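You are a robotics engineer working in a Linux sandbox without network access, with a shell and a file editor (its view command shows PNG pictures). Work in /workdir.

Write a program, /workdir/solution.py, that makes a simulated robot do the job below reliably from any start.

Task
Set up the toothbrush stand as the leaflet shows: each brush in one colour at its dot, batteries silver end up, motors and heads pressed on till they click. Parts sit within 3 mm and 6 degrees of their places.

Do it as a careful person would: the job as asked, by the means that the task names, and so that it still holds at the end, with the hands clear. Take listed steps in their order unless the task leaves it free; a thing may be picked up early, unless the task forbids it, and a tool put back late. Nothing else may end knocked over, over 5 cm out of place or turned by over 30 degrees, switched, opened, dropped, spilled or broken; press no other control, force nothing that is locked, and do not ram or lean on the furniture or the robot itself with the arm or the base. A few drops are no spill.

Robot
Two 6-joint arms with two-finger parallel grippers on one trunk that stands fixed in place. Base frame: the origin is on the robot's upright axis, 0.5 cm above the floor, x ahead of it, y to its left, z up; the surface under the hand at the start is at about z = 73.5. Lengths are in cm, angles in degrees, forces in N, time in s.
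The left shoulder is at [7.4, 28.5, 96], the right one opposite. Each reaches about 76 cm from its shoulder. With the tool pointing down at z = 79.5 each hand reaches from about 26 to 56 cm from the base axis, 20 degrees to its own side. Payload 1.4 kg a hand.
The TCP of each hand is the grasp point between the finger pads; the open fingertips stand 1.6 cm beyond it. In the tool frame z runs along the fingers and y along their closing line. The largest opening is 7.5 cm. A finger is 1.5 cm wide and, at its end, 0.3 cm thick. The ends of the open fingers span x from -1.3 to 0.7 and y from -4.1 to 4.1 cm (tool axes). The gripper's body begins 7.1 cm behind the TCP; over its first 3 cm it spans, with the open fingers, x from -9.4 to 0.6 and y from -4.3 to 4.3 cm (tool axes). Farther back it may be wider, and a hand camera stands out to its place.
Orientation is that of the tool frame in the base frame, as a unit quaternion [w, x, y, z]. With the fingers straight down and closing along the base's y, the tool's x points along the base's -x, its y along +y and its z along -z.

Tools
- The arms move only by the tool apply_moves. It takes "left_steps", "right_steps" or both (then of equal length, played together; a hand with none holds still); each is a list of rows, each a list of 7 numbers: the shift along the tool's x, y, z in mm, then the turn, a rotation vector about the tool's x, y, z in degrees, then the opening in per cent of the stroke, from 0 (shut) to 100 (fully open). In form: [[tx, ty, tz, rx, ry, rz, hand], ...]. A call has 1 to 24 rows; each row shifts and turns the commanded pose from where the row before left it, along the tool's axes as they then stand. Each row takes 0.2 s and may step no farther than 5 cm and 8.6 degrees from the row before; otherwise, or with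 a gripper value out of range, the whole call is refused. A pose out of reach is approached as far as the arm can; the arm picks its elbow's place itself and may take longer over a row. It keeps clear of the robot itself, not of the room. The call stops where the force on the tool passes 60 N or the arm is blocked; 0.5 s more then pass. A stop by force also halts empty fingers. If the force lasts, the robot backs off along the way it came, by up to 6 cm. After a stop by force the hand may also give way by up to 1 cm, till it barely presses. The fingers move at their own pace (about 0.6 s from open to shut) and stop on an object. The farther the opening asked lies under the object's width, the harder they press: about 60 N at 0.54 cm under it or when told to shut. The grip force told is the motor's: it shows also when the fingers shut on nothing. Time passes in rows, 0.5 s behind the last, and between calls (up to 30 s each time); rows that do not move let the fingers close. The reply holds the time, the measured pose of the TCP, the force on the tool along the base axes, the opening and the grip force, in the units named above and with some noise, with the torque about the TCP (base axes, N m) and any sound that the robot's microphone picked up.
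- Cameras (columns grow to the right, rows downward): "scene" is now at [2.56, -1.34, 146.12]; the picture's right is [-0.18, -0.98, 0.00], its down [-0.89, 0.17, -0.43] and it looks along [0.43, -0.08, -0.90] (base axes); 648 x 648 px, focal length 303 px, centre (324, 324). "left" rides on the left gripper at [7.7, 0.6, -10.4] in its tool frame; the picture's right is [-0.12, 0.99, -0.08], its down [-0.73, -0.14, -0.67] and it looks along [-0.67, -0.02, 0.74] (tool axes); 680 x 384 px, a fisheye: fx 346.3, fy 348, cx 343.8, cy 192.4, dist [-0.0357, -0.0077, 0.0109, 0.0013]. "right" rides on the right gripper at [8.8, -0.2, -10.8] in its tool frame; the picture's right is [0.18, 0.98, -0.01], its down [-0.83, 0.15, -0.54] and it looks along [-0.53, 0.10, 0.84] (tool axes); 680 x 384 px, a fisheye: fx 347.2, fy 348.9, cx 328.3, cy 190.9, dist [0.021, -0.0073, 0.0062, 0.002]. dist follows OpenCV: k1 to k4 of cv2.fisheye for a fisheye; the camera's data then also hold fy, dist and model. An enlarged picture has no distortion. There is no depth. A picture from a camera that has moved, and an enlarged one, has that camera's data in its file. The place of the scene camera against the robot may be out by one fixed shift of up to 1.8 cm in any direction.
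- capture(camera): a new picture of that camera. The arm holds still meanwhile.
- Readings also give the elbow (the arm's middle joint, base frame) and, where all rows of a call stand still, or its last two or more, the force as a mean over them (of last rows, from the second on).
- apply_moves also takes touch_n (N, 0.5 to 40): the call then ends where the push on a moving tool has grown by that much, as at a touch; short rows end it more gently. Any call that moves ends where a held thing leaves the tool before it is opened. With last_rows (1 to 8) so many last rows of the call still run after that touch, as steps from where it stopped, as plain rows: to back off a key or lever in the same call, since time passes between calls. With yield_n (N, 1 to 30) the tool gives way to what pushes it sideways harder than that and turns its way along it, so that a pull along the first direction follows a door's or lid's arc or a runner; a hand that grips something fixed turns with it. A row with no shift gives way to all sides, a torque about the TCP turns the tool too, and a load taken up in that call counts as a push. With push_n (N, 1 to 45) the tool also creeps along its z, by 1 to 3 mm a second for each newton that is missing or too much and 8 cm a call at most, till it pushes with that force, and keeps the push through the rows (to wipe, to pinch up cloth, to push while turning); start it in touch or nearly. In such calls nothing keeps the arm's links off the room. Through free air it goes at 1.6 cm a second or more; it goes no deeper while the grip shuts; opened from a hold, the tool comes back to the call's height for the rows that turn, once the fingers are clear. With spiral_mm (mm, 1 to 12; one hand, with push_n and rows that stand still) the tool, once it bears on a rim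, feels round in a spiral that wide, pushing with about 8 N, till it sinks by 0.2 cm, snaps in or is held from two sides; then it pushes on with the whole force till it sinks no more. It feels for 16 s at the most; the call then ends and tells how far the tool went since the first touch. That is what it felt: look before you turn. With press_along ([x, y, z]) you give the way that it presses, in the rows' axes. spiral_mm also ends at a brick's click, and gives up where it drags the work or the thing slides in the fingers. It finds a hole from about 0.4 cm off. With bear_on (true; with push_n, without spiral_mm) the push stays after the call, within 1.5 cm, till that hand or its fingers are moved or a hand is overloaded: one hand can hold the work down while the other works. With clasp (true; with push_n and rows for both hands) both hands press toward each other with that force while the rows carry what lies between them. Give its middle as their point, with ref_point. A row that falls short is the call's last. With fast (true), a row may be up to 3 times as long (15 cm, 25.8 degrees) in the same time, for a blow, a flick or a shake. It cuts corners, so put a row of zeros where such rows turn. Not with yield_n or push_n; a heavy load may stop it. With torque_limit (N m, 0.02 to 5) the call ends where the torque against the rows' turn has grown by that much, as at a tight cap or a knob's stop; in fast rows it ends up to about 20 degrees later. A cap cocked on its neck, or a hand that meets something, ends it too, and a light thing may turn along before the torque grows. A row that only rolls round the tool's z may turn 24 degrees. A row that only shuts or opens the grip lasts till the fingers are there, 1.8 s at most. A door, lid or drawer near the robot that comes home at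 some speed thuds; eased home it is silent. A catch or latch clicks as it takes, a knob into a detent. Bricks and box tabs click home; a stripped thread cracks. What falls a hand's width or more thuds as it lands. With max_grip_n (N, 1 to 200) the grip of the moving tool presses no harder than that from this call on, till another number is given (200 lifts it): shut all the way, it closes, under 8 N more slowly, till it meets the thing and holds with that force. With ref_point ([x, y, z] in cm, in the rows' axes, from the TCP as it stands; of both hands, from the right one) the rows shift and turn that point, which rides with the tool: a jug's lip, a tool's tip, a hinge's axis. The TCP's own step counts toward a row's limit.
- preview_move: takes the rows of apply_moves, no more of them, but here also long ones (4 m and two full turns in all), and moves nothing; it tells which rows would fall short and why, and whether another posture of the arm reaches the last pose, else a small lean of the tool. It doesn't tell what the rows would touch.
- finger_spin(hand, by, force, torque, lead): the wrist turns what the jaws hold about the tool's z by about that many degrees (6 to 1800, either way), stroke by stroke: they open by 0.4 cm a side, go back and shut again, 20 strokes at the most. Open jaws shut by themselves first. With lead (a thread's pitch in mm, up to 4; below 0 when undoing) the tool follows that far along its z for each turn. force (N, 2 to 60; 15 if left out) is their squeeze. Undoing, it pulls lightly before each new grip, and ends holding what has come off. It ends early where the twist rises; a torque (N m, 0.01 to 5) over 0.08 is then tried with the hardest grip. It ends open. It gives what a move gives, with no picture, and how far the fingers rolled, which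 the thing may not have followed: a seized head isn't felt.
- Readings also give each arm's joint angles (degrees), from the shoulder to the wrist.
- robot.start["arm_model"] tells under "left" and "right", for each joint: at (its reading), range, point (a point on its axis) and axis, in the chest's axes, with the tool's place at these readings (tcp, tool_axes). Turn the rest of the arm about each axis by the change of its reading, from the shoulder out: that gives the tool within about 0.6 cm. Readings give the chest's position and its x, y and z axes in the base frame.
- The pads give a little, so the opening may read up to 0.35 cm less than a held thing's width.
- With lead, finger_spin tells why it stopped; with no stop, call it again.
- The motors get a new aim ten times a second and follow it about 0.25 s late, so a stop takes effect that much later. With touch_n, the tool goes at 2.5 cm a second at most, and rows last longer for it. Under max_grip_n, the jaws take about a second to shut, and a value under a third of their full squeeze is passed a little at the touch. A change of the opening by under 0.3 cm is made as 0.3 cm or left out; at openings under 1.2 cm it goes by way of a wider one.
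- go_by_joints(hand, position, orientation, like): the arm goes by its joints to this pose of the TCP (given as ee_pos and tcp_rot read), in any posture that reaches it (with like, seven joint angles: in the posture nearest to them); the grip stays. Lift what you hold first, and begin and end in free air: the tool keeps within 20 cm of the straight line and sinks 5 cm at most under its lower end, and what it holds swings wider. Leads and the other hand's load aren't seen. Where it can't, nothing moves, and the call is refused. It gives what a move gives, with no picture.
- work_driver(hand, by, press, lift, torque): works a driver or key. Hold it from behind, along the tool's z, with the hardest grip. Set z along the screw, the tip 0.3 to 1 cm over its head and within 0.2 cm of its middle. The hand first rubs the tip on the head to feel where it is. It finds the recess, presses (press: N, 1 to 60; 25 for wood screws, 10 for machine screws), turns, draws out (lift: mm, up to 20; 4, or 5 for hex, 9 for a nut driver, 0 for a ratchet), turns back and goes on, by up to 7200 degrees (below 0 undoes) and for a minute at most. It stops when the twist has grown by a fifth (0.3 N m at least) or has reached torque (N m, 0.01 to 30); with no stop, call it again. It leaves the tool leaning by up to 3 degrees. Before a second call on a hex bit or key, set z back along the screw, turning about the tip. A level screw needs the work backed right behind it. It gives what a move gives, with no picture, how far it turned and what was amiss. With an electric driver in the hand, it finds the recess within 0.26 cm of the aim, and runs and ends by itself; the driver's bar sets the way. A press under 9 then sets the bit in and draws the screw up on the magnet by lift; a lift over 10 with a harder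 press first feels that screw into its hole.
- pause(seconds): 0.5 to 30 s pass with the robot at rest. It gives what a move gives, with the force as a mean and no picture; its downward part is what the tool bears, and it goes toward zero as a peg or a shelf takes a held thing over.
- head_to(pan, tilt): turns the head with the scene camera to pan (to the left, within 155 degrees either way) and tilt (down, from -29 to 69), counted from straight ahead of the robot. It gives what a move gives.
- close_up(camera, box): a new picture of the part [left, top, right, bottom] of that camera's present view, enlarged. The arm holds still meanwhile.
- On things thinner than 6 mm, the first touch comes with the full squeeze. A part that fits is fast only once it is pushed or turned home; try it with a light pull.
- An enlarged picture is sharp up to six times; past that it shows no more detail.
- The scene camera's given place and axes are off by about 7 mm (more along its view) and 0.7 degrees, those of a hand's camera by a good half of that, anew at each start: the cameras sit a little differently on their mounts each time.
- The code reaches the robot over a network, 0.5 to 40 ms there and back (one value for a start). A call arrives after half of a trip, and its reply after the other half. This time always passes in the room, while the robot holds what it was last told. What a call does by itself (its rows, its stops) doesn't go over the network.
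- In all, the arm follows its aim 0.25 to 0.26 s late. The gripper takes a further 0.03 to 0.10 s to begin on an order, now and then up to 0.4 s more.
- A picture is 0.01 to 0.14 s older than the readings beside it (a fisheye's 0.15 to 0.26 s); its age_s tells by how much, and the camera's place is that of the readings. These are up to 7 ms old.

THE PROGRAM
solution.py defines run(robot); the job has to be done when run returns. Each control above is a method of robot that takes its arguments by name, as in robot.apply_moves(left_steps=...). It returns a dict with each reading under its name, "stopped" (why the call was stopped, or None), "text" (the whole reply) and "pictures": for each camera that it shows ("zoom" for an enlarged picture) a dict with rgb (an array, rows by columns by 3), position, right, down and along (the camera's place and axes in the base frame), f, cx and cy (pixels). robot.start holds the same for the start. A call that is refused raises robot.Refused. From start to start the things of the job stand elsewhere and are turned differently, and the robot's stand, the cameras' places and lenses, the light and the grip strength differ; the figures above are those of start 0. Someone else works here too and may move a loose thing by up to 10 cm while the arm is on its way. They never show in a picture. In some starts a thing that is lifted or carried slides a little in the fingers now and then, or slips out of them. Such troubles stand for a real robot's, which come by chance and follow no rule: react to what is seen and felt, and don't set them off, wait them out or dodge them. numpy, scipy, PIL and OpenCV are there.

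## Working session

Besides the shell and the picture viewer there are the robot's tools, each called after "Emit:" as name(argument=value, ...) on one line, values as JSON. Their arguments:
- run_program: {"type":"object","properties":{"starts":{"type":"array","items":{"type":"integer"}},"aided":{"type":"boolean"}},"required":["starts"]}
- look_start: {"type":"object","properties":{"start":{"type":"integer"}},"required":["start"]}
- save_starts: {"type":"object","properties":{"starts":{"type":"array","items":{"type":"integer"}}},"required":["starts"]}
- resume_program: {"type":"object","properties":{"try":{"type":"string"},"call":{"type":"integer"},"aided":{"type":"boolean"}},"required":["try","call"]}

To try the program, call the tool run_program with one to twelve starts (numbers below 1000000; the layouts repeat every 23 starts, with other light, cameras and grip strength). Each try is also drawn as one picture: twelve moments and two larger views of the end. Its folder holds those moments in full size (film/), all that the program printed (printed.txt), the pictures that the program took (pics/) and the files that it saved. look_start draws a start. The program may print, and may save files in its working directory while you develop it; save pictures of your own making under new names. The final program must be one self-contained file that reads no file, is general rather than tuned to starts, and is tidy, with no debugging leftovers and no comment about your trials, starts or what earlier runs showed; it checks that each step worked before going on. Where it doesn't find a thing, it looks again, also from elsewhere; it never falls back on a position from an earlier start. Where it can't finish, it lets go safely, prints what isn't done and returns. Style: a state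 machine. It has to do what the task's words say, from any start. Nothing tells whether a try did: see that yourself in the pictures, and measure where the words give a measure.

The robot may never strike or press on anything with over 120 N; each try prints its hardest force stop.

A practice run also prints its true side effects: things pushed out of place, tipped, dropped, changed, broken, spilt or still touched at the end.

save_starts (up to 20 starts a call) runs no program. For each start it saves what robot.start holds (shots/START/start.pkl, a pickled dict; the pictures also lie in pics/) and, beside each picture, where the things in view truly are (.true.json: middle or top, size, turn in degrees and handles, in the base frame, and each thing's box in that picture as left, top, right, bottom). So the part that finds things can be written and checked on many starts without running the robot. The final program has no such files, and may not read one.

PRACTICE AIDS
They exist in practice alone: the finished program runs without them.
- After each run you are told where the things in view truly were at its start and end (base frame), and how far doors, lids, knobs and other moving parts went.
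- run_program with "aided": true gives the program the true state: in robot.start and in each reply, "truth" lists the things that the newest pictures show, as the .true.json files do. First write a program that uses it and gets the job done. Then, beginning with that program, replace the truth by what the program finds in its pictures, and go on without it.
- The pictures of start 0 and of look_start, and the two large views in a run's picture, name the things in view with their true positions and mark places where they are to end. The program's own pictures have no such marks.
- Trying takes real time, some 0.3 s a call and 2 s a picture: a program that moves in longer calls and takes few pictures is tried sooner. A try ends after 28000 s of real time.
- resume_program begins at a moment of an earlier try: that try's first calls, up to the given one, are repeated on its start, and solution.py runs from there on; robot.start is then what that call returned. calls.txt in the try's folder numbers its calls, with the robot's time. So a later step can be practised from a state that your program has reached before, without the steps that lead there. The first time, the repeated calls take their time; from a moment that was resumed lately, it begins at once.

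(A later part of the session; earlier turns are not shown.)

```bash
cd /workdir && cmp solution.py dev/final_047.py && echo same && wc -l src/*.py solution.py
```

```text
same
   218 src/a_base.py
   432 src/b_vision.py
   201 src/c_parts.py
   350 src/d_arm.py
   191 src/e_space.py
   147 src/f_see.py
   246 src/g_find.py
   309 src/h_plan.py
   158 src/i_track.py
   697 src/k_job.py
   129 src/z_dbg.py
  2907 solution.py
  5985 total
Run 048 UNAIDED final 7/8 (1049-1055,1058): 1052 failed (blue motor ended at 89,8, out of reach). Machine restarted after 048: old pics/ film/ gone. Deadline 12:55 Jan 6
```

```bash
cd /workdir && cat src/h_plan.py
```

```text
# ---------------------------------------------------------------- planning

PINCHES = ((-0.4, 0.3, 0), (-0.3, 0.7, 0.15), (-0.1, 1.1, 0.5), (0, 1.35, 2))   # tool x and z of a grip point, its cost
PALM = (1.5, -5.2)      # the tool x and z below which a part would meet the gripper's body
HOVER = 5.0
REGRASP_COST = 3.5
LONGEST_LEVER = 12.0    # with a longer one the wrist is too soft to press, and the part is taken anew


class World:
    """All that is known to be on the table."""

    def __init__(self, stand, walls):
        self.stand, self.stand_lost, self.walls, self.leaflet, self.holder = stand, False, walls, [], []
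        self.parts = [Part(kind, colour) for colour, kinds in KINDS_OF.items() for kind in kinds
                      for _ in range(3 if kind is BATTERY else 1)]
        self.marks = []     # points where the table has been seen to bear something

    @property
    def table(self):
        return self.stand.pose[2, 3]

    def standing(self, but=None):
        """The parts whose places are known, and that no hand holds."""
        return [p for p in self.parts if p.state not in ("missing", "held") and p is not but]

    def column(self, socket):
        """The parts that have been put on one socket, from the bottom up."""
        return sorted((p for p in self.parts if p.socket == socket and p.state in ("placed", "home")),
                      key=lambda p: p.kind.seat)

    def summit(self, socket):
        """The top of a socket, or of what stands on it."""
        x, _, _, top = RINGS[socket]
        return [self.stand.point([x, ROW_Y, top]), *(p.point(p.kind.length * UP) for p in self.column(socket))][-1]

    def sockets_for(self, part):
        if part.kind is BATTERY:
            return [i for i in range(3) if [p.kind for p in self.column(i)] == [HANDLE]]
        if part.colour not in COLOURS:
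            return [3 if part.kind is BEAKER else 4]
        socket = self.stand.colours.index(part.colour)
        below = [p for p in self.column(socket) if p.state == "home"]
        return [socket] if len(below) == (HANDLE, BATTERY, MOTOR, HEAD).index(part.kind) else []

    def home(self, part, socket):
        """The part's pose once it is home."""
        foot = self.stand.point([RINGS[socket][0], ROW_Y, part.kind.seat])
        for below in self.column(socket):
            if below.kind is not BATTERY and below is not part:
                foot = below.point((part.kind.seat - below.kind.seat) * UP)
        return frame(self.stand.pose[:3, :3], foot)

    def off_home(self, part):
        """How far a part is shifted and turned from home, leaving out any spin that doesn't show."""
        home = self.home(part, part.socket)
        tilt = turn_onto(home[:3, 2], part.axis)
        spin, period = bearing(home[:3, :3].T @ tilt.T @ part.pose[:3, 0]), part.kind.period * DEG
        return np.r_[(part.pose - home)[:3, 3], rotvec(tilt)[:2], period and (spin + period / 2) % period - period / 2]

    def doubt_clicks(self):
        """Something has come unclipped, so each brush has to be pressed together again."""
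        for top in (p for socket in range(3) for p in self.column(socket)[-1:] if p.kind.tight):
            top.state, top.clicked, top.presses = "placed", False, 1

    def move_stand(self, pose):
        """Takes the stand, with all that is on it, to have been pushed to about that pose."""
        before = self.stand.pose
        self.stand.pose, self.stand_lost = frame(about(2, bearing(pose[:3, 0])), [*pose[:2, 3], self.table]), False
        for part in self.standing():
            if part.state != "loose":
                part.pose = self.stand.pose @ inv(before) @ part.pose

    def refind_stand(self, view):
        """If a view shows the stand, takes it to be there."""
        merit, found = find_stand(view)
        log('refind', merit, found and found.pose[:3, 3])  #DBG
        if merit > 10:
            found.pose[:3, 3], found.scale = view.on_level(view.project(found.pose[:3, 3]), self.table), self.stand.scale
            Fit().loosen(found, leeway([2, 2, 1e-3], [1e-3, 1e-3, 4])).watch([view], [found]).solve(WIDE_STAGES)
            self.move_stand(found.pose)

    def space(self, other=None, but=None):
        stand, space = self.stand, Space(self.table, self.walls, other)
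        space.box(stand.pose, stand.scale * np.array([30, 9.5, PLATE_TOP]))
        for x, _, outer, top in RINGS:
            space.cylinder(frame(p=stand.point([x, ROW_Y, 0])), stand.scale * outer, stand.scale * top)
        for part in self.standing(but):
            space.part(part)
        for spot in self.holder:
            space.cylinder(frame(p=[*spot[:2], self.table]), 4, 2.2)
        for sheet in self.leaflet:
            width = sheet.scale + 1.5 - self.walls.daring
            space.box(sheet.pose @ frame(p=[8, 0, 0]), (16, width, LEAFLET_SLANT * sheet.scale + 1))
        return space

    def spots(self, part):
        """Places on the table with room to set the part down, spread over the middle."""
        grid = np.array(list(itertools.product(range(24, 62, 2), range(-42, 43, 2))), float)
        inside = (np.c_[grid, np.ones(len(grid))] @ ConvexHull(self.marks).equations.T).max(1) < -1
        points = np.c_[grid, np.full(len(grid), self.table + 1)]
        room = self.space(but=part).distances(points, np.full(len(grid), 7.0)) + 7
        for spot in self.holder:
            room = np.minimum(room, np.linalg.norm(grid - spot[:2], axis=1) - 9)
        chosen = []
        for i in np.argsort(np.abs(grid[:, 1]) / 12 - room):
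            if inside[i] and room[i] > 3 + part.kind.radius and all(norm(grid[i] - c) > 7 for c in chosen):
                chosen.append(grid[i])
        return [np.r_[c, self.table] for c in chosen[:20]]


@dataclass
class Grasps:
    """Ways to hold a part. Those of one group are the same hold, since the part looks the same from them."""
    tool: np.ndarray    # the tool's poses in the part's axes
    pinch: np.ndarray   # the grip points in the tool's axes
    width: np.ndarray
    cost: np.ndarray
    group: np.ndarray

    @classmethod
    def every(cls, part, grips):
        kind, skin, rows, groups = part.kind, part.skin(), [], {}
        for (height, width, cost, spins), (x, z, price), angle in itertools.product(grips, PINCHES, range(-140, 141, 5)):
            if width < 1 and (z < 1 or abs(angle) > 45):    # on a shaft the fingertips have to stay above the shoulder
                continue
            if z > 1.2 and (part.upright or kind.radius > 1):   # the very tips are for thin parts that lie flat
                continue
            if part.upright and kind.length - height > HOVER:   # the hand would have to hover beside the part
                price += 5
            centre = part.scale * np.array([0, -0.35 if kind is HEAD and spins == (0, 180) else 0, height])
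            spins = np.array(spins or range(0, 360, 10))
            tools = frame(leaning(spins * DEG, angle * DEG), centre) @ frame(p=[-x, 0, -z])
            if (apply(inv(tools[0]), skin)[:, ::2] < PALM).all(1).any():
                continue
            for spin, tool in zip(spins, tools):
                group = groups.setdefault((height, z, angle, spin % kind.period if kind.period else 0), len(groups))
                rows.append((tool, (x, 0, z), part.scale * width, cost + price + abs(angle - 8) / 30, group))
        return cls(*map(np.array, zip(*rows)))

    @classmethod
    def like(cls, part, hold, pinch, width):
        turns = frame(about(2, np.arange(0, 360, part.kind.period or 5) * DEG))
        n = len(turns)
        return cls(turns @ inv(hold), np.tile(pinch, (n, 1)), np.full(n, width), np.zeros(n), np.zeros(n, int))

    def rate(self, arm, space, pose, lift, fine=False):
        """What it costs an arm to hold the part at a pose, and to rise from there, for each grasp."""
        T = pose @ self.tool
        q, room = arm.kin.inverse(T)
        high, room_above = arm.kin.inverse(raised(T, lift))
        room = np.minimum(room, room_above + 2 * DEG)
        from_above = (np.abs(T[:, 2, 1]) < 0.4) & (T[:, 2, 2] < 0.1)
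        ok = np.flatnonzero(from_above & (room > 3 * DEG) & (np.abs(q[:, 0]) < 125 * DEG))
        elbow = q[:, 2].copy()
        if fine:
            elbow[ok] = arm.joints_for(shifted(T[ok], 1.5 * UP))[:, 2]
        costs, stretch = np.full(len(T), np.inf), (34 if fine else 24) * DEG / np.maximum(elbow - arm.kin.bend, 4 * DEG)
        for width in np.unique(self.width[ok]):
            i = ok[self.width[ok] == width]
            solids, floor = space.clearances(arm, q[i], min(width + 1.0, FULL_OPENING))
            if fine:
                solids = np.minimum(solids, space.clearances(arm, q[i], width - 0.2)[0])
            near = T[i, 0, 3] < 42      # to the robot's shelf and the other hand
            if near.any():
                overhead = space.clearances(arm, high[i[near]], min(width + 2.0, FULL_OPENING))[0]
                solids[near] = np.minimum(solids[near], overhead)
            cost = (0.5 / np.maximum(solids, 0.05) + 0.12 / np.maximum(floor, 0.02) + (7 * DEG / room[i]) ** 2
                    + 0.6 * q[i, 4] ** 2 + 0.08 * q[i, 5] ** 2 + stretch[i] ** 3
                    + 2.5 * space.hides(apply(pose, 2.5 * UP), (T[i] @ arm.mount)[:, :3, 3])
                    + 1.5 * (fine and ~arm.sees(shifted(T[i], lift * UP), pose[:3, 3])))
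            costs[i] = np.where((solids > 0.1) & (floor > 0.08), cost, np.inf)
        return costs

    def best(self, costs):
        """For each grasp the least cost in its group."""
        least = np.full(self.group.max() + 1, np.inf)
        np.minimum.at(least, self.group, costs)
        return least[self.group]


@dataclass
class Transfer:
    """One arm takes a part and sets it down: at its place on the stand if socket is given, else on the table."""
    cost: float
    part: Part
    arm: Arm
    grasp: np.ndarray       # the tool in the part's axes, when it takes the part
    pinch: np.ndarray
    width: float
    goal: np.ndarray        # the part's pose when it is set down
    socket: object
    skew: float             # how far the fingers swing a lying part round as they shut
    pecks: int = 0          # how often it has met the rim
    unsure: object = None   # the level direction in which its place was seen least well

    @property
    def start(self):
        """The tool's pose when it takes the part."""
        return self.part.swung(self.skew) @ self.grasp

    @property
    def span(self):
        """The least opening that fits around the part then."""
        return (self.width + self.part.kind.flare + 2.5 * abs(math.sin(self.skew))) / math.cos(self.skew)


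class Planner:
    """Finds the cheapest next leg for one part. If a hand holds the part, last is the leg that is under way."""

    def __init__(self, world, part, arms, last):
        self.world, self.part, self.skew = world, part, 0.0
        self.spaces = {arm: world.space(but=part) for arm in arms}
        for arm, space in self.spaces.items():
            space.arm(arm.other, arm.other.rest)
        self.first = self.every = Grasps.every(part, part.state == "placed" and part.kind.pressing or part.kind.grips)
        if part.state == "held":
            self.first = Grasps.like(part, last.arm.hold, last.pinch, last.width)
            self.takes = {last.arm: self.first.cost}
        else:
            tries = [(self.every, skew * DEG) for skew in (0, 20, -20, 35, -35)]
            tries += [(Grasps.every(part, [end]), 0.0) for end in part.kind.ends]
            for self.first, self.skew in tries[:1] if part.upright else tries:
                self.takes = {arm: self.rate(self.first, arm, part.swung(self.skew), HOVER, part.state == "placed")
                              + self.first.cost for arm in arms}
                if np.isfinite(list(self.takes.values())).any():
                    break
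            if last:
                turned = np.linalg.norm((part.pose @ self.first.tool - last.arm.pose)[:, :3, :3], axis=(1, 2))
                self.takes[last.arm] -= 0.8 * np.exp(-(turned / 0.3) ** 2)

    def rate(self, grasps, arm, pose, lift, fine=False):
        costs = grasps.rate(arm, self.spaces[arm], pose, lift, fine)
        if fine and self.part.kind.tight:
            costs += 12 * np.minimum(wrist_lever(arm, pose @ grasps.tool, pose[:3, 3]) / LONGEST_LEVER, 1) ** 6
        for failed in self.part.failures:
            for weight, sizes in ((2, [0.7, 0.7, 0.7, 12]), (1, [9, 9, 9, 2.5])):     # turned alike, or at the same spot
                costs += weight * np.exp(-np.linalg.norm((pose @ grasps.tool - failed) / sizes, axis=(1, 2)) ** 2)
        return costs

    def transfer(self, cost, arm, i, goal, socket):
        first, part = self.first, self.part
        return Transfer(cost, part, arm, first.tool[i], first.pinch[i], first.width[i], goal, socket, self.skew)

    def legs(self, pose, socket, lift, then=0.0):
        """For each arm that can, its best way to set the part down at a pose, if what follows costs that much."""
        first, found = self.first, []
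        for arm, take in self.takes.items():
            if np.isfinite(take.min() + then):
                put = self.rate(first, arm, pose, lift, socket is not None)
                costs = take + first.best(put) + then
                i = costs.argmin()
                j = np.where(first.group == first.group[i], put, np.inf).argmin()
                found.append(self.transfer(costs[i], arm, i, pose @ first.tool[j] @ inv(first.tool[i]), socket))
        return [leg for leg in found if np.isfinite(leg.cost)]

    def rests(self, may_lie):
        """Poses in which the part can be left on the table, the upright ones first."""
        part, spots, period = self.part, self.world.spots(self.part), self.part.kind.period or 1
        poses = [frame(about(2, a * DEG), spot) for spot in spots for a in range(0, period, 45)]
        flat = lying(part, part.scale * part.kind.radius * UP, 0)
        if part.state == "loose" and not part.upright and part.kind.period:     # it stays on the face that it lies on
            flat = shifted(part.pose, part.scale * part.kind.radius * UP - part.point(part.kind.patch * UP))
        return poses + [frame(about(2, a * DEG), spot) @ flat for spot in spots * may_lie for a in range(0, 360, 30)]

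    def amend(self):
        """The best hold on a part that is at its place, to turn it right or press it on."""
        part = self.part
        return cheapest(self.transfer(take.min(), arm, take.argmin(), part.pose, part.socket)
                        for arm, take in self.takes.items())

    def homeward(self):
        """The leg that takes the part home or, if that is cheaper, to where it can be taken anew."""
        world, part, every = self.world, self.part, self.every
        homes = {s: shifted(world.home(part, s), part.scale * part.kind.drop * UP) for s in world.sockets_for(part)}
        lift = part.kind.entry - part.kind.drop + 2.5
        found = [leg for socket, pose in homes.items() for leg in self.legs(pose, socket, lift)]
        detour = REGRASP_COST / min(part.kind.radius, 1)    # slim parts tip over more easily
        least = min(take.min() for take in self.takes.values())
        if homes and min([leg.cost for leg in found] + [np.inf]) > least + detour + 2:
            puts = {arm: [self.rate(every, arm, pose, lift, True) for pose in homes.values()] for arm in self.spaces}
            onward = {arm: every.cost + every.best(np.min(puts[arm], 0)) for arm in puts}   # to get it home from each hold
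            for pose in self.rests(not part.upright) if np.isfinite(list(onward.values())).any() else ():
                rates = {arm: self.rate(every, arm, pose, HOVER) for arm in onward}
                then = detour + min((rates[arm] + onward[arm]).min() for arm in onward)
                onward = {arm: np.minimum(onward[arm], every.cost + every.best(rates[arm]) + then) for arm in onward}
                if least + then < min([leg.cost for leg in found] + [np.inf]):
                    found += self.legs(pose, None, HOVER, then)
        return cheapest(found)

    def aside(self, shun=None):
        """The leg that leaves the part on the table, well away from the point to be shunned; upright if it can."""
        for may_lie in (False, True):
            poses = [pose for pose in self.rests(may_lie) if shun is None or norm(pose[:3, 3] - shun) > 16]
            leg = cheapest([leg for pose in poses for leg in self.legs(pose, None, HOVER)])
            if leg:
                return leg
        return None


def wrist_lever(arm, T, point):
    """The lever about the wrist of an upright force at a point, with the tool at T."""
    return np.linalg.norm((arm.kin.chain(arm.kin.inverse(T)[0])[2] - point)[..., :2], axis=-1)


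def cheapest(legs):
    return min((leg for leg in legs if np.isfinite(leg.cost)), key=lambda leg: leg.cost, default=None)
```

```bash
cd /workdir && sed -n 1,360p src/k_job.py
```

```text
# ----------------------------------------------------------------- the job

SWEEP = ((38, 9, 97, -58, 15), (40, 8, 101, -30, 22), (40, 8, 96, 60, 20), (28, 18, 101, 0, 5), (30, 30, 98, -10, 3),
         (40, 28, 98, 40, 22), (40, 28, 96, 75, 20), (40, 28, 96, 105, 20), REST)

# Where a part that met the rim is tried next: so far the way that sight is least sure, and so far across.
FEELING = ((0, 0), (0, 0), (0.1, 0), (-0.1, 0), (0.25, 0), (-0.25, 0), (0.05, 0.1), (-0.05, -0.1))
TWIST = 7               # degrees
OVERSHOOT = 0.28        # the share of a small step that the play in the joints adds to it
MOST_TROUBLES = 30
MOST_LEGS = 20          # with one part
MOST_DARING = 4
MOST_INSPECTIONS = 6
BARELY_SEEN, FAIRLY_SEEN, WELL_SEEN = 0.4, 0.57, 0.72     # shares of a part's edges
HARDEST_PRESS = 54
LIGHT_GRIP = 6          # till a head is lifted; a firm one would wedge it against the holder
HAND_ROOM = 12          # no wall is closer than this to a part as it is laid out


def outlooks(arm, point, reaches, leans, asides=(0,), tilt=28):
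    """True postures from which the hand's camera has the point in the open part of its view."""
    course, lean, reach, aside = (g.ravel() for g in np.meshgrid(np.arange(-180, 180, 15), leans, reaches, asides))
    R = leaning(course * DEG, lean * DEG)
    ray = (about(1, -tilt * DEG) @ about(0, aside * DEG))[..., 2]
    T = frame(R, point - (R @ (arm.mount[:3, 3] + reach[:, None] * ray)[..., None])[..., 0])
    q, room = arm.kin.inverse(T)
    return q[(room > 6 * DEG) & (np.abs(q[:, 0]) < 100 * DEG)]


class State(Enum):
    SURVEY = auto()
    CALIBRATE = auto()
    FIND = auto()
    CHOOSE = auto()
    SEARCH = auto()
    APPROACH = auto()
    GRASP = auto()
    CARRY = auto()
    SET_DOWN = auto()
    ALIGN = auto()
    INSERT = auto()
    TURN = auto()
    PRESS = auto()
    RELEASE = auto()
    CHECK = auto()
    RECOVER = auto()
    INSPECT = auto()
    FINISH = auto()
    DONE = auto()


class Job:
    """The state machine: each state is a method that returns the next state."""

    def __init__(self, robot):
        self.robot, self.state = robot, State.SURVEY
        self.arms = [Arm(robot, side) for side in ("left", "right")]
        self.arms[0].other, self.arms[1].other = self.arms[::-1]
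        self.views, self.world, self.leg = [], None, None
        self.troubles = self.inspections = 0
        self.misfits = 0        # how often the part that is held couldn't be made out in the fingers
        self.busy = False       # whether a leg is under way
        self.inspected = False  # whether nothing has been touched since the last inspection
        self.lookers = []       # the working hand, and the other one while it watches

    def run(self):
        while self.state is not State.DONE:
            trace(self)  #DBG
            try:
                self.state = getattr(self, self.state.name.lower())()
            except (Trouble, ValueError, self.robot.Refused) as trouble:    # a fit that breaks down is a ValueError
                print(f"{self.state.name.lower()}: {trouble}")
                log('TROUBLE', trouble)  #DBG
                self.troubles += 1
                self.state = State.RECOVER if self.troubles < MOST_TROUBLES + 4 else State.FINISH

    # What the states share.

    def travel(self, arm, goals, space=None):
        """Takes an arm to the first of some postures that it finds a free way to. Tells whether there was one."""
        space = space or self.world.space(arm.other)
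        for goal in goals[:6]:
            if np.abs(goal - arm.posture).max() < 1.5 * DEG:
                return True
            path = space.route(arm, goal)
            if path is not None:
                arm.follow(path, space.paces(arm, path), 3)
                arm.anchor()
                return True
        return False

    def park(self, arm, space=None):
        if not self.travel(arm, [arm.rest], space):
            self.travel(arm.other, [arm.other.rest], space)
            self.travel(arm, [arm.rest], space)

    def hover(self, arm, T, height):
        """Takes an arm to about that height over a pose, with the elbow bent if it can."""
        goals = [self.above(arm, T, h) for h in (height, height + 3, height - 0.7, height - 1.5)]
        goals.sort(key=lambda q: -min(q[2] - arm.kin.bend, 18 * DEG))
        if not self.travel(arm, goals):
            self.park(arm.other)
            if not self.travel(arm, goals):
                self.leg.part.failures.append(T)
                raise Trouble("there is no free way for the arm")

    @contextlib.contextmanager
    def in_view(self, arm, point):
        """Draws a hand back or tips it for a while, if its camera can't see a point otherwise."""
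        T, posture, drawn = arm.pose, arm.posture, False
        if not arm.sees(T, point):
            back, tip = np.array(sorted(itertools.product(range(7), range(6)), key=sum)).T
            poses = shifted(T, np.outer(2 * back, unit(T[:3, 0] * [1, 1, 0]))) @ frame(about(1, 6 * DEG * tip))
            q, room = arm.kin.inverse(poses)
            free = (room > 4 * DEG) & (self.world.space(arm.other).clearance(arm, q, *arm.bulk) > 1.5)
            drawn = self.travel(arm, q[free & arm.sees(poses, point - 1.5 * UP)])
        yield
        if drawn:
            self.travel(arm, [posture])

    def spot(self, arm, part):
        """Lets a hand that hovers over a loose part see just where it is."""
        with self.in_view(arm, part.point(0.4 * part.kind.length * UP)):
            if not track_loose(arm.look(part.middle, part.kind.length + 6), part, self.bodies(part)):
                raise part.lost()

    def above(self, arm, T, height):
        """The posture as nearly that far above a pose as the arm can rise."""
        q, room = arm.kin.inverse(raised(T, np.linspace(height, 0, 12)))
        return q[np.argmax(room > min(2.5 * DEG, room.max() - 1e-6))]

    def lower_load(self, arm):
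        """Takes a held part straight down, as far as there is room."""
        if arm.held:
            q = arm.kin.inverse(raised(arm.pose, -np.arange(0, 40, 0.3)))[0]
            room = self.world.space(arm.other).clearance(arm, q, *arm.bulk)
            arm.follow(q[:1 + np.argmax(room < 0)], 0.3)

    def let_go(self, arm):
        if arm.held:
            arm.held.state, arm.held = "loose", None
            arm.grip(arm.opening + 1.5)

    def bodies(self, but=None):
        return [self.world.stand, *self.world.standing(but), *self.world.leaflet]

    def sight(self, arm, point, size, reach, but=None):
        """Lets a hand look at a point and take its bearings from the stand, and from the parts on it but one.
        Returns the view if that showed it."""
        world, view, socket = self.world, arm.look(point, size), but.socket if but else self.leg.socket
        if socket is None:
            view.error = view.error if arm is self.leg.arm else 0.3
            return view
        mounted = [p for p in world.standing(but) if p.state != "loose"]
        others = [p for p in world.parts if p.state != "missing"]
        given = view.pose
        share = track_stand(view, world.stand, mounted, [p for p in others if p not in mounted], reach)
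        pushed = arm.model(view.joints, view.slack) @ inv(view.tool) @ world.stand.pose
        moved = norm(difference(pushed, world.stand.pose) * [1, 1, 0, 0, 0, 15]) > 2.5
        if moved and share > 0.68:
            world.move_stand(pushed)
            arm.local = arm.other.local = np.eye(4)
            raise Trouble("the stand has been moved")
        if moved or not share:
            view.pose, view.error = given, 0.3
        bases = [p for p in world.column(socket) if p is not but and p.kind is not BATTERY]
        if bases and reach < 1:
            track_base(view, bases[-1], [world.stand, *others])
        show([view], [world.stand, *mounted], others)  #DBG
        arm.relocate(view.tool)
        return view if view.error < 0.3 or reach < 1 else None

    def post_watch(self, arm, probes, screens, postures=()):
        """Sends a hand to where it sees some points from another side than the other hand, which goes through postures."""
        space, point = self.world.space(arm.other), probes.mean(0)
        for posture in postures:
            space.arm(arm.other, posture)
        T = arm.other.kin.forward(postures[0]) if postures else arm.other.pose
        q = outlooks(arm, point, (24, 32, 42, 54, 68), range(-10, 71, 16), (-25, 0, 25))
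        q = q[space.clearance(arm, q, arm.gap) > 2.5]
        lines = (arm.kin.forward(q) @ arm.mount)[:, :3, 3] - point
        away, screens = np.linalg.norm(lines, axis=1), [arm.other.body(T), *screens]
        seen = np.mean([cast(screens, probe, unit(point + lines - probe))[0] > away for probe in probes], axis=0)
        across = np.abs(np.cross(unit(lines), unit((point - (T @ arm.other.mount)[:3, 3]) * [1, 1, 0]))[:, 2])
        merit = seen ** 2 * (across + 0.2) / (1 + away / 80) - 0.03 * np.abs(q - arm.posture).sum(1)
        merit += 0.3 * bool(self.leg.pecks) * np.minimum(np.abs(q - arm.posture).sum(1), 1)
        if self.travel(arm, q[np.argsort(-merit)], space) and self.sight(arm, point - 3 * UP, 30, 1.5):
            self.lookers.append(arm)
        if len(q): i = merit.argmax(); log('watch', len(self.lookers), seen[i], across[i], away[i])  #DBG

    def overlook(self, part):
        """Has one of the hands that look see a part on the stand from above, which shows best how it is turned."""
        top = self.world.summit(part.socket)
        for arm in self.lookers:
            q = np.vstack([arm.posture, outlooks(arm, top, (17, 22, 28), range(-30, 31, 10), (-15, 0, 15))])
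            steep = unit((arm.kin.forward(q) @ arm.mount)[:, :3, 3] - top)[:, 2] > math.sin(60 * DEG)
            if steep[0]:
                return
            q = q[steep & (self.world.space(arm.other).clearance(arm, q, arm.gap) > 2.5)]
            if self.travel(arm, q[np.argsort(np.abs(q - arm.posture).sum(1))]):
                self.sight(arm, top - 6 * UP, 30, 1.5, part)
                return

    def widest_gap(self, arm, T, width):
        """The opening that leaves the fingers the most room, on their way down to a pose, from all things."""
        space = self.world.space(arm.other, but=self.leg.part)
        q = np.array([self.above(arm, T, h) for h in (0, 1.5, 3, HOVER)])
        gaps = np.minimum(width + np.arange(0.8, 3.3, 0.4), FULL_OPENING)
        rooms = []
        for gap in gaps:
            solids, floor = space.clearances(arm, q, gap)
            rooms.append(min((gap - width) / 2, solids.min() + 0.05 * gap, 3 * floor.min() + 0.4) + 0.01 * gap)
        return gaps[np.argmax(rooms)]

    def home_pose(self):
        return frame(self.leg.goal[:3, :3], self.world.home(self.leg.part, self.leg.socket)[:3, 3])

    def mouth(self):
        return self.home_pose()[:3, 3] + self.leg.part.scale * self.leg.part.kind.entry * UP

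    def can_press(self, T):
        return self.leg.part.kind.tight and wrist_lever(self.leg.arm, T, self.leg.goal[:3, 3]) < LONGEST_LEVER

    def watch_held(self):
        """Sees how the part sits in the fingers, together with its place if that is on the stand."""
        leg = self.leg
        arm, part, length = leg.arm, leg.part, leg.part.kind.length
        views = [self.sight(looker, part.point(0.25 * length * UP), max(length + 4, 11), 0.3) for looker in self.lookers]
        if arm.empty or not track_held(views, leg.pinch, self.bodies(part)):
            self.misfits += 1
            raise Trouble(f"the {part} isn't in the fingers as it should be")
        spread = np.linalg.inv(sum(trust(view, part.pose[:3, 3]) for view in views))
        leg.unsure = np.r_[np.linalg.eigh(spread[:2, :2])[1][:, 1], 0]

    def try_anew(self, state):
        """Counts a try at getting the part in. A round part gets a twist, to the side where there is more room."""
        leg, arm = self.leg, self.leg.arm
        leg.pecks += 1
        if leg.pecks == len(FEELING):
            raise Trouble(f"the {leg.part} doesn't go in")
        if not leg.part.kind.period:
            goals = leg.goal @ frame(about(2, np.radians([TWIST, -TWIST])))
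            q, room = arm.kin.inverse(goals @ inv(arm.hold))
            room = np.minimum(room / (8 * DEG), self.world.space().clearance(arm, q, arm.opening + 1))
            leg.goal = goals[room.argmax()] if room.max() > 0.2 else leg.goal
            log('twist', room)  #DBG
        return state

    def judge(self, part, spin, least):
        """Sets and returns the state of a part at its place by what the hands see.
        It may be turned by spin, and it is gone unless at least some share of its edges show."""
        world, kind, home, before = self.world, part.kind, self.world.home(part, part.socket), part.pose
        if kind is TUBE and part.state != "missing":
            self.overlook(part)
        views = [self.sight(arm, apply(home, 0.4 * kind.length * UP), kind.length + 9, 0.6, part) for arm in self.lookers]
        share = track_placed(views, part, home, self.bodies(part))
        off = world.off_home(part)
        askew = norm(off[3:5]) > 7 * DEG or off[2] > kind.tight + 0.6
        if share < least:
            part.pose = before
            part.lost()
        elif share < FAIRLY_SEEN or askew and part.clicked and share < WELL_SEEN:
            part.state, part.pose = ("home", home) if part.clicked else (part.state, before)
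        elif askew:
            part.state, part.socket, part.clicked = "loose", None, False
        elif abs(off[5]) > spin or kind.tight and not part.clicked and (part.presses < 2 or off[2] > 0.15):
            part.state = "placed"
        else:
            part.state, part.pose = "home", home
        return part.state

    def plan(self, part):
        """The next leg for a part, or None."""
        if part.state == "missing" or part.legs >= MOST_LEGS or self.troubles >= MOST_TROUBLES:
            return None
        planner = Planner(self.world, part, self.arms, self.leg)
        return planner.amend() if part.state == "placed" else planner.homeward()

    def clear_way(self, part):
        """A leg that takes away a neighbour which keeps the hands from a part, or None."""
        loose = [p for p in self.world.standing(part) if p.state == "loose"] if part.state == "loose" else []
        for neighbour in sorted(loose, key=lambda p: norm(p.middle - part.middle))[:3]:
            neighbour.state = "missing"
            helps = self.plan(part)
            neighbour.state = "loose"
            leg = helps and Planner(self.world, neighbour, self.arms, self.leg).aside(part.middle)
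            if leg:
                return leg
        return None

    def count_parts(self, views):
        world = self.world
        wanted = [p for p in world.parts if p.state == "missing"]
        census(views, wanted, world.standing(), world.stand, world.leaflet, [arm.kin.base for arm in self.arms])
        world.holder += [p.middle for p in wanted if p.kind is HEAD and p.state == "loose" and p.upright]
        if not self.leg:    # the parts are still as they were laid out
            marks = np.array([*(p.middle for p in world.standing()), *world.stand.point(corners(30, 9.5, 0))])
            world.marks = marks[:, :2]
            world.walls.widen(marks, HAND_ROOM)

    def swept_walls(self, turns):
        """The walls as far as the survey has shown them to be away."""
        walls = Walls(turns)
        for arm, spot in itertools.product(self.arms, SWEEP):
            centres, radii = arm.balls(arm.side_posture(*spot)[None], FULL_OPENING)
            walls.widen(centres[0], radii + FAR)
        return walls

    # The states.

    def survey(self):
        """Each hand in turn photographs its half of the table from a safe height."""
        self.views = []
        for arm in self.arms:
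            arm.follow([arm.rest])
            arm.anchor()
        for arm in self.arms:
            for spot in SWEEP:
                arm.follow([arm.side_posture(*spot)], still=3)
                self.views.append(arm.look())
            fix_mount(arm, self.views[-len(SWEEP):])
        return State.CALIBRATE

    def calibrate(self):
        """Finds the stand, and learns from views of it how far each arm is from where it reads."""
        stand = max((find_stand(v) for v in self.views), key=lambda found: found[0])[1]
        if stand is None:
            raise Trouble("the stand isn't to be seen")
        calibration = Calibration(self.arms, stand)
        for reach in (45, 20):
            calibration.sightings.clear()
            for view in self.views:
                view.remodel()
                calibration.add(view, reach)
            calibration.solve()
        walls = self.swept_walls(np.arange(-45, 46, 15) * DEG)
        for arm in self.arms:
            space = Space(TABLE + 15, walls, arm.other)
            q = outlooks(arm, stand.point(3 * UP), (26, 32, 38, 46, 56), range(-20, 56, 12), (-25, 0, 25))
            q = q[space.clearance(arm, q, FULL_OPENING) > 2.5]
            for _ in range(3):
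                used = [s[1] for s in calibration.sightings if s[0] is arm] + [arm.joints]
                novelty = np.linalg.norm((q[:, None] - used) * [2, 1.5, 1, 1, 1, 0.6], axis=2).min(1)
                with contextlib.suppress(Trouble):
                    if self.travel(arm, q[np.argsort(-novelty)], space):
                        calibration.add(arm.look(stand.point(3 * UP), 36), 30)
            self.park(arm, space)
        calibration.solve()
        self.world = World(stand, walls)
        return State.FIND

    def find(self):
        """Finds the leaflet and the parts in the pictures of the survey."""
        world = self.world
        for view in self.views:
            view.remodel()
        world.leaflet = find_leaflet(self.views, world.stand)
        for sheet in world.leaflet:     # it stands about square to the room
```

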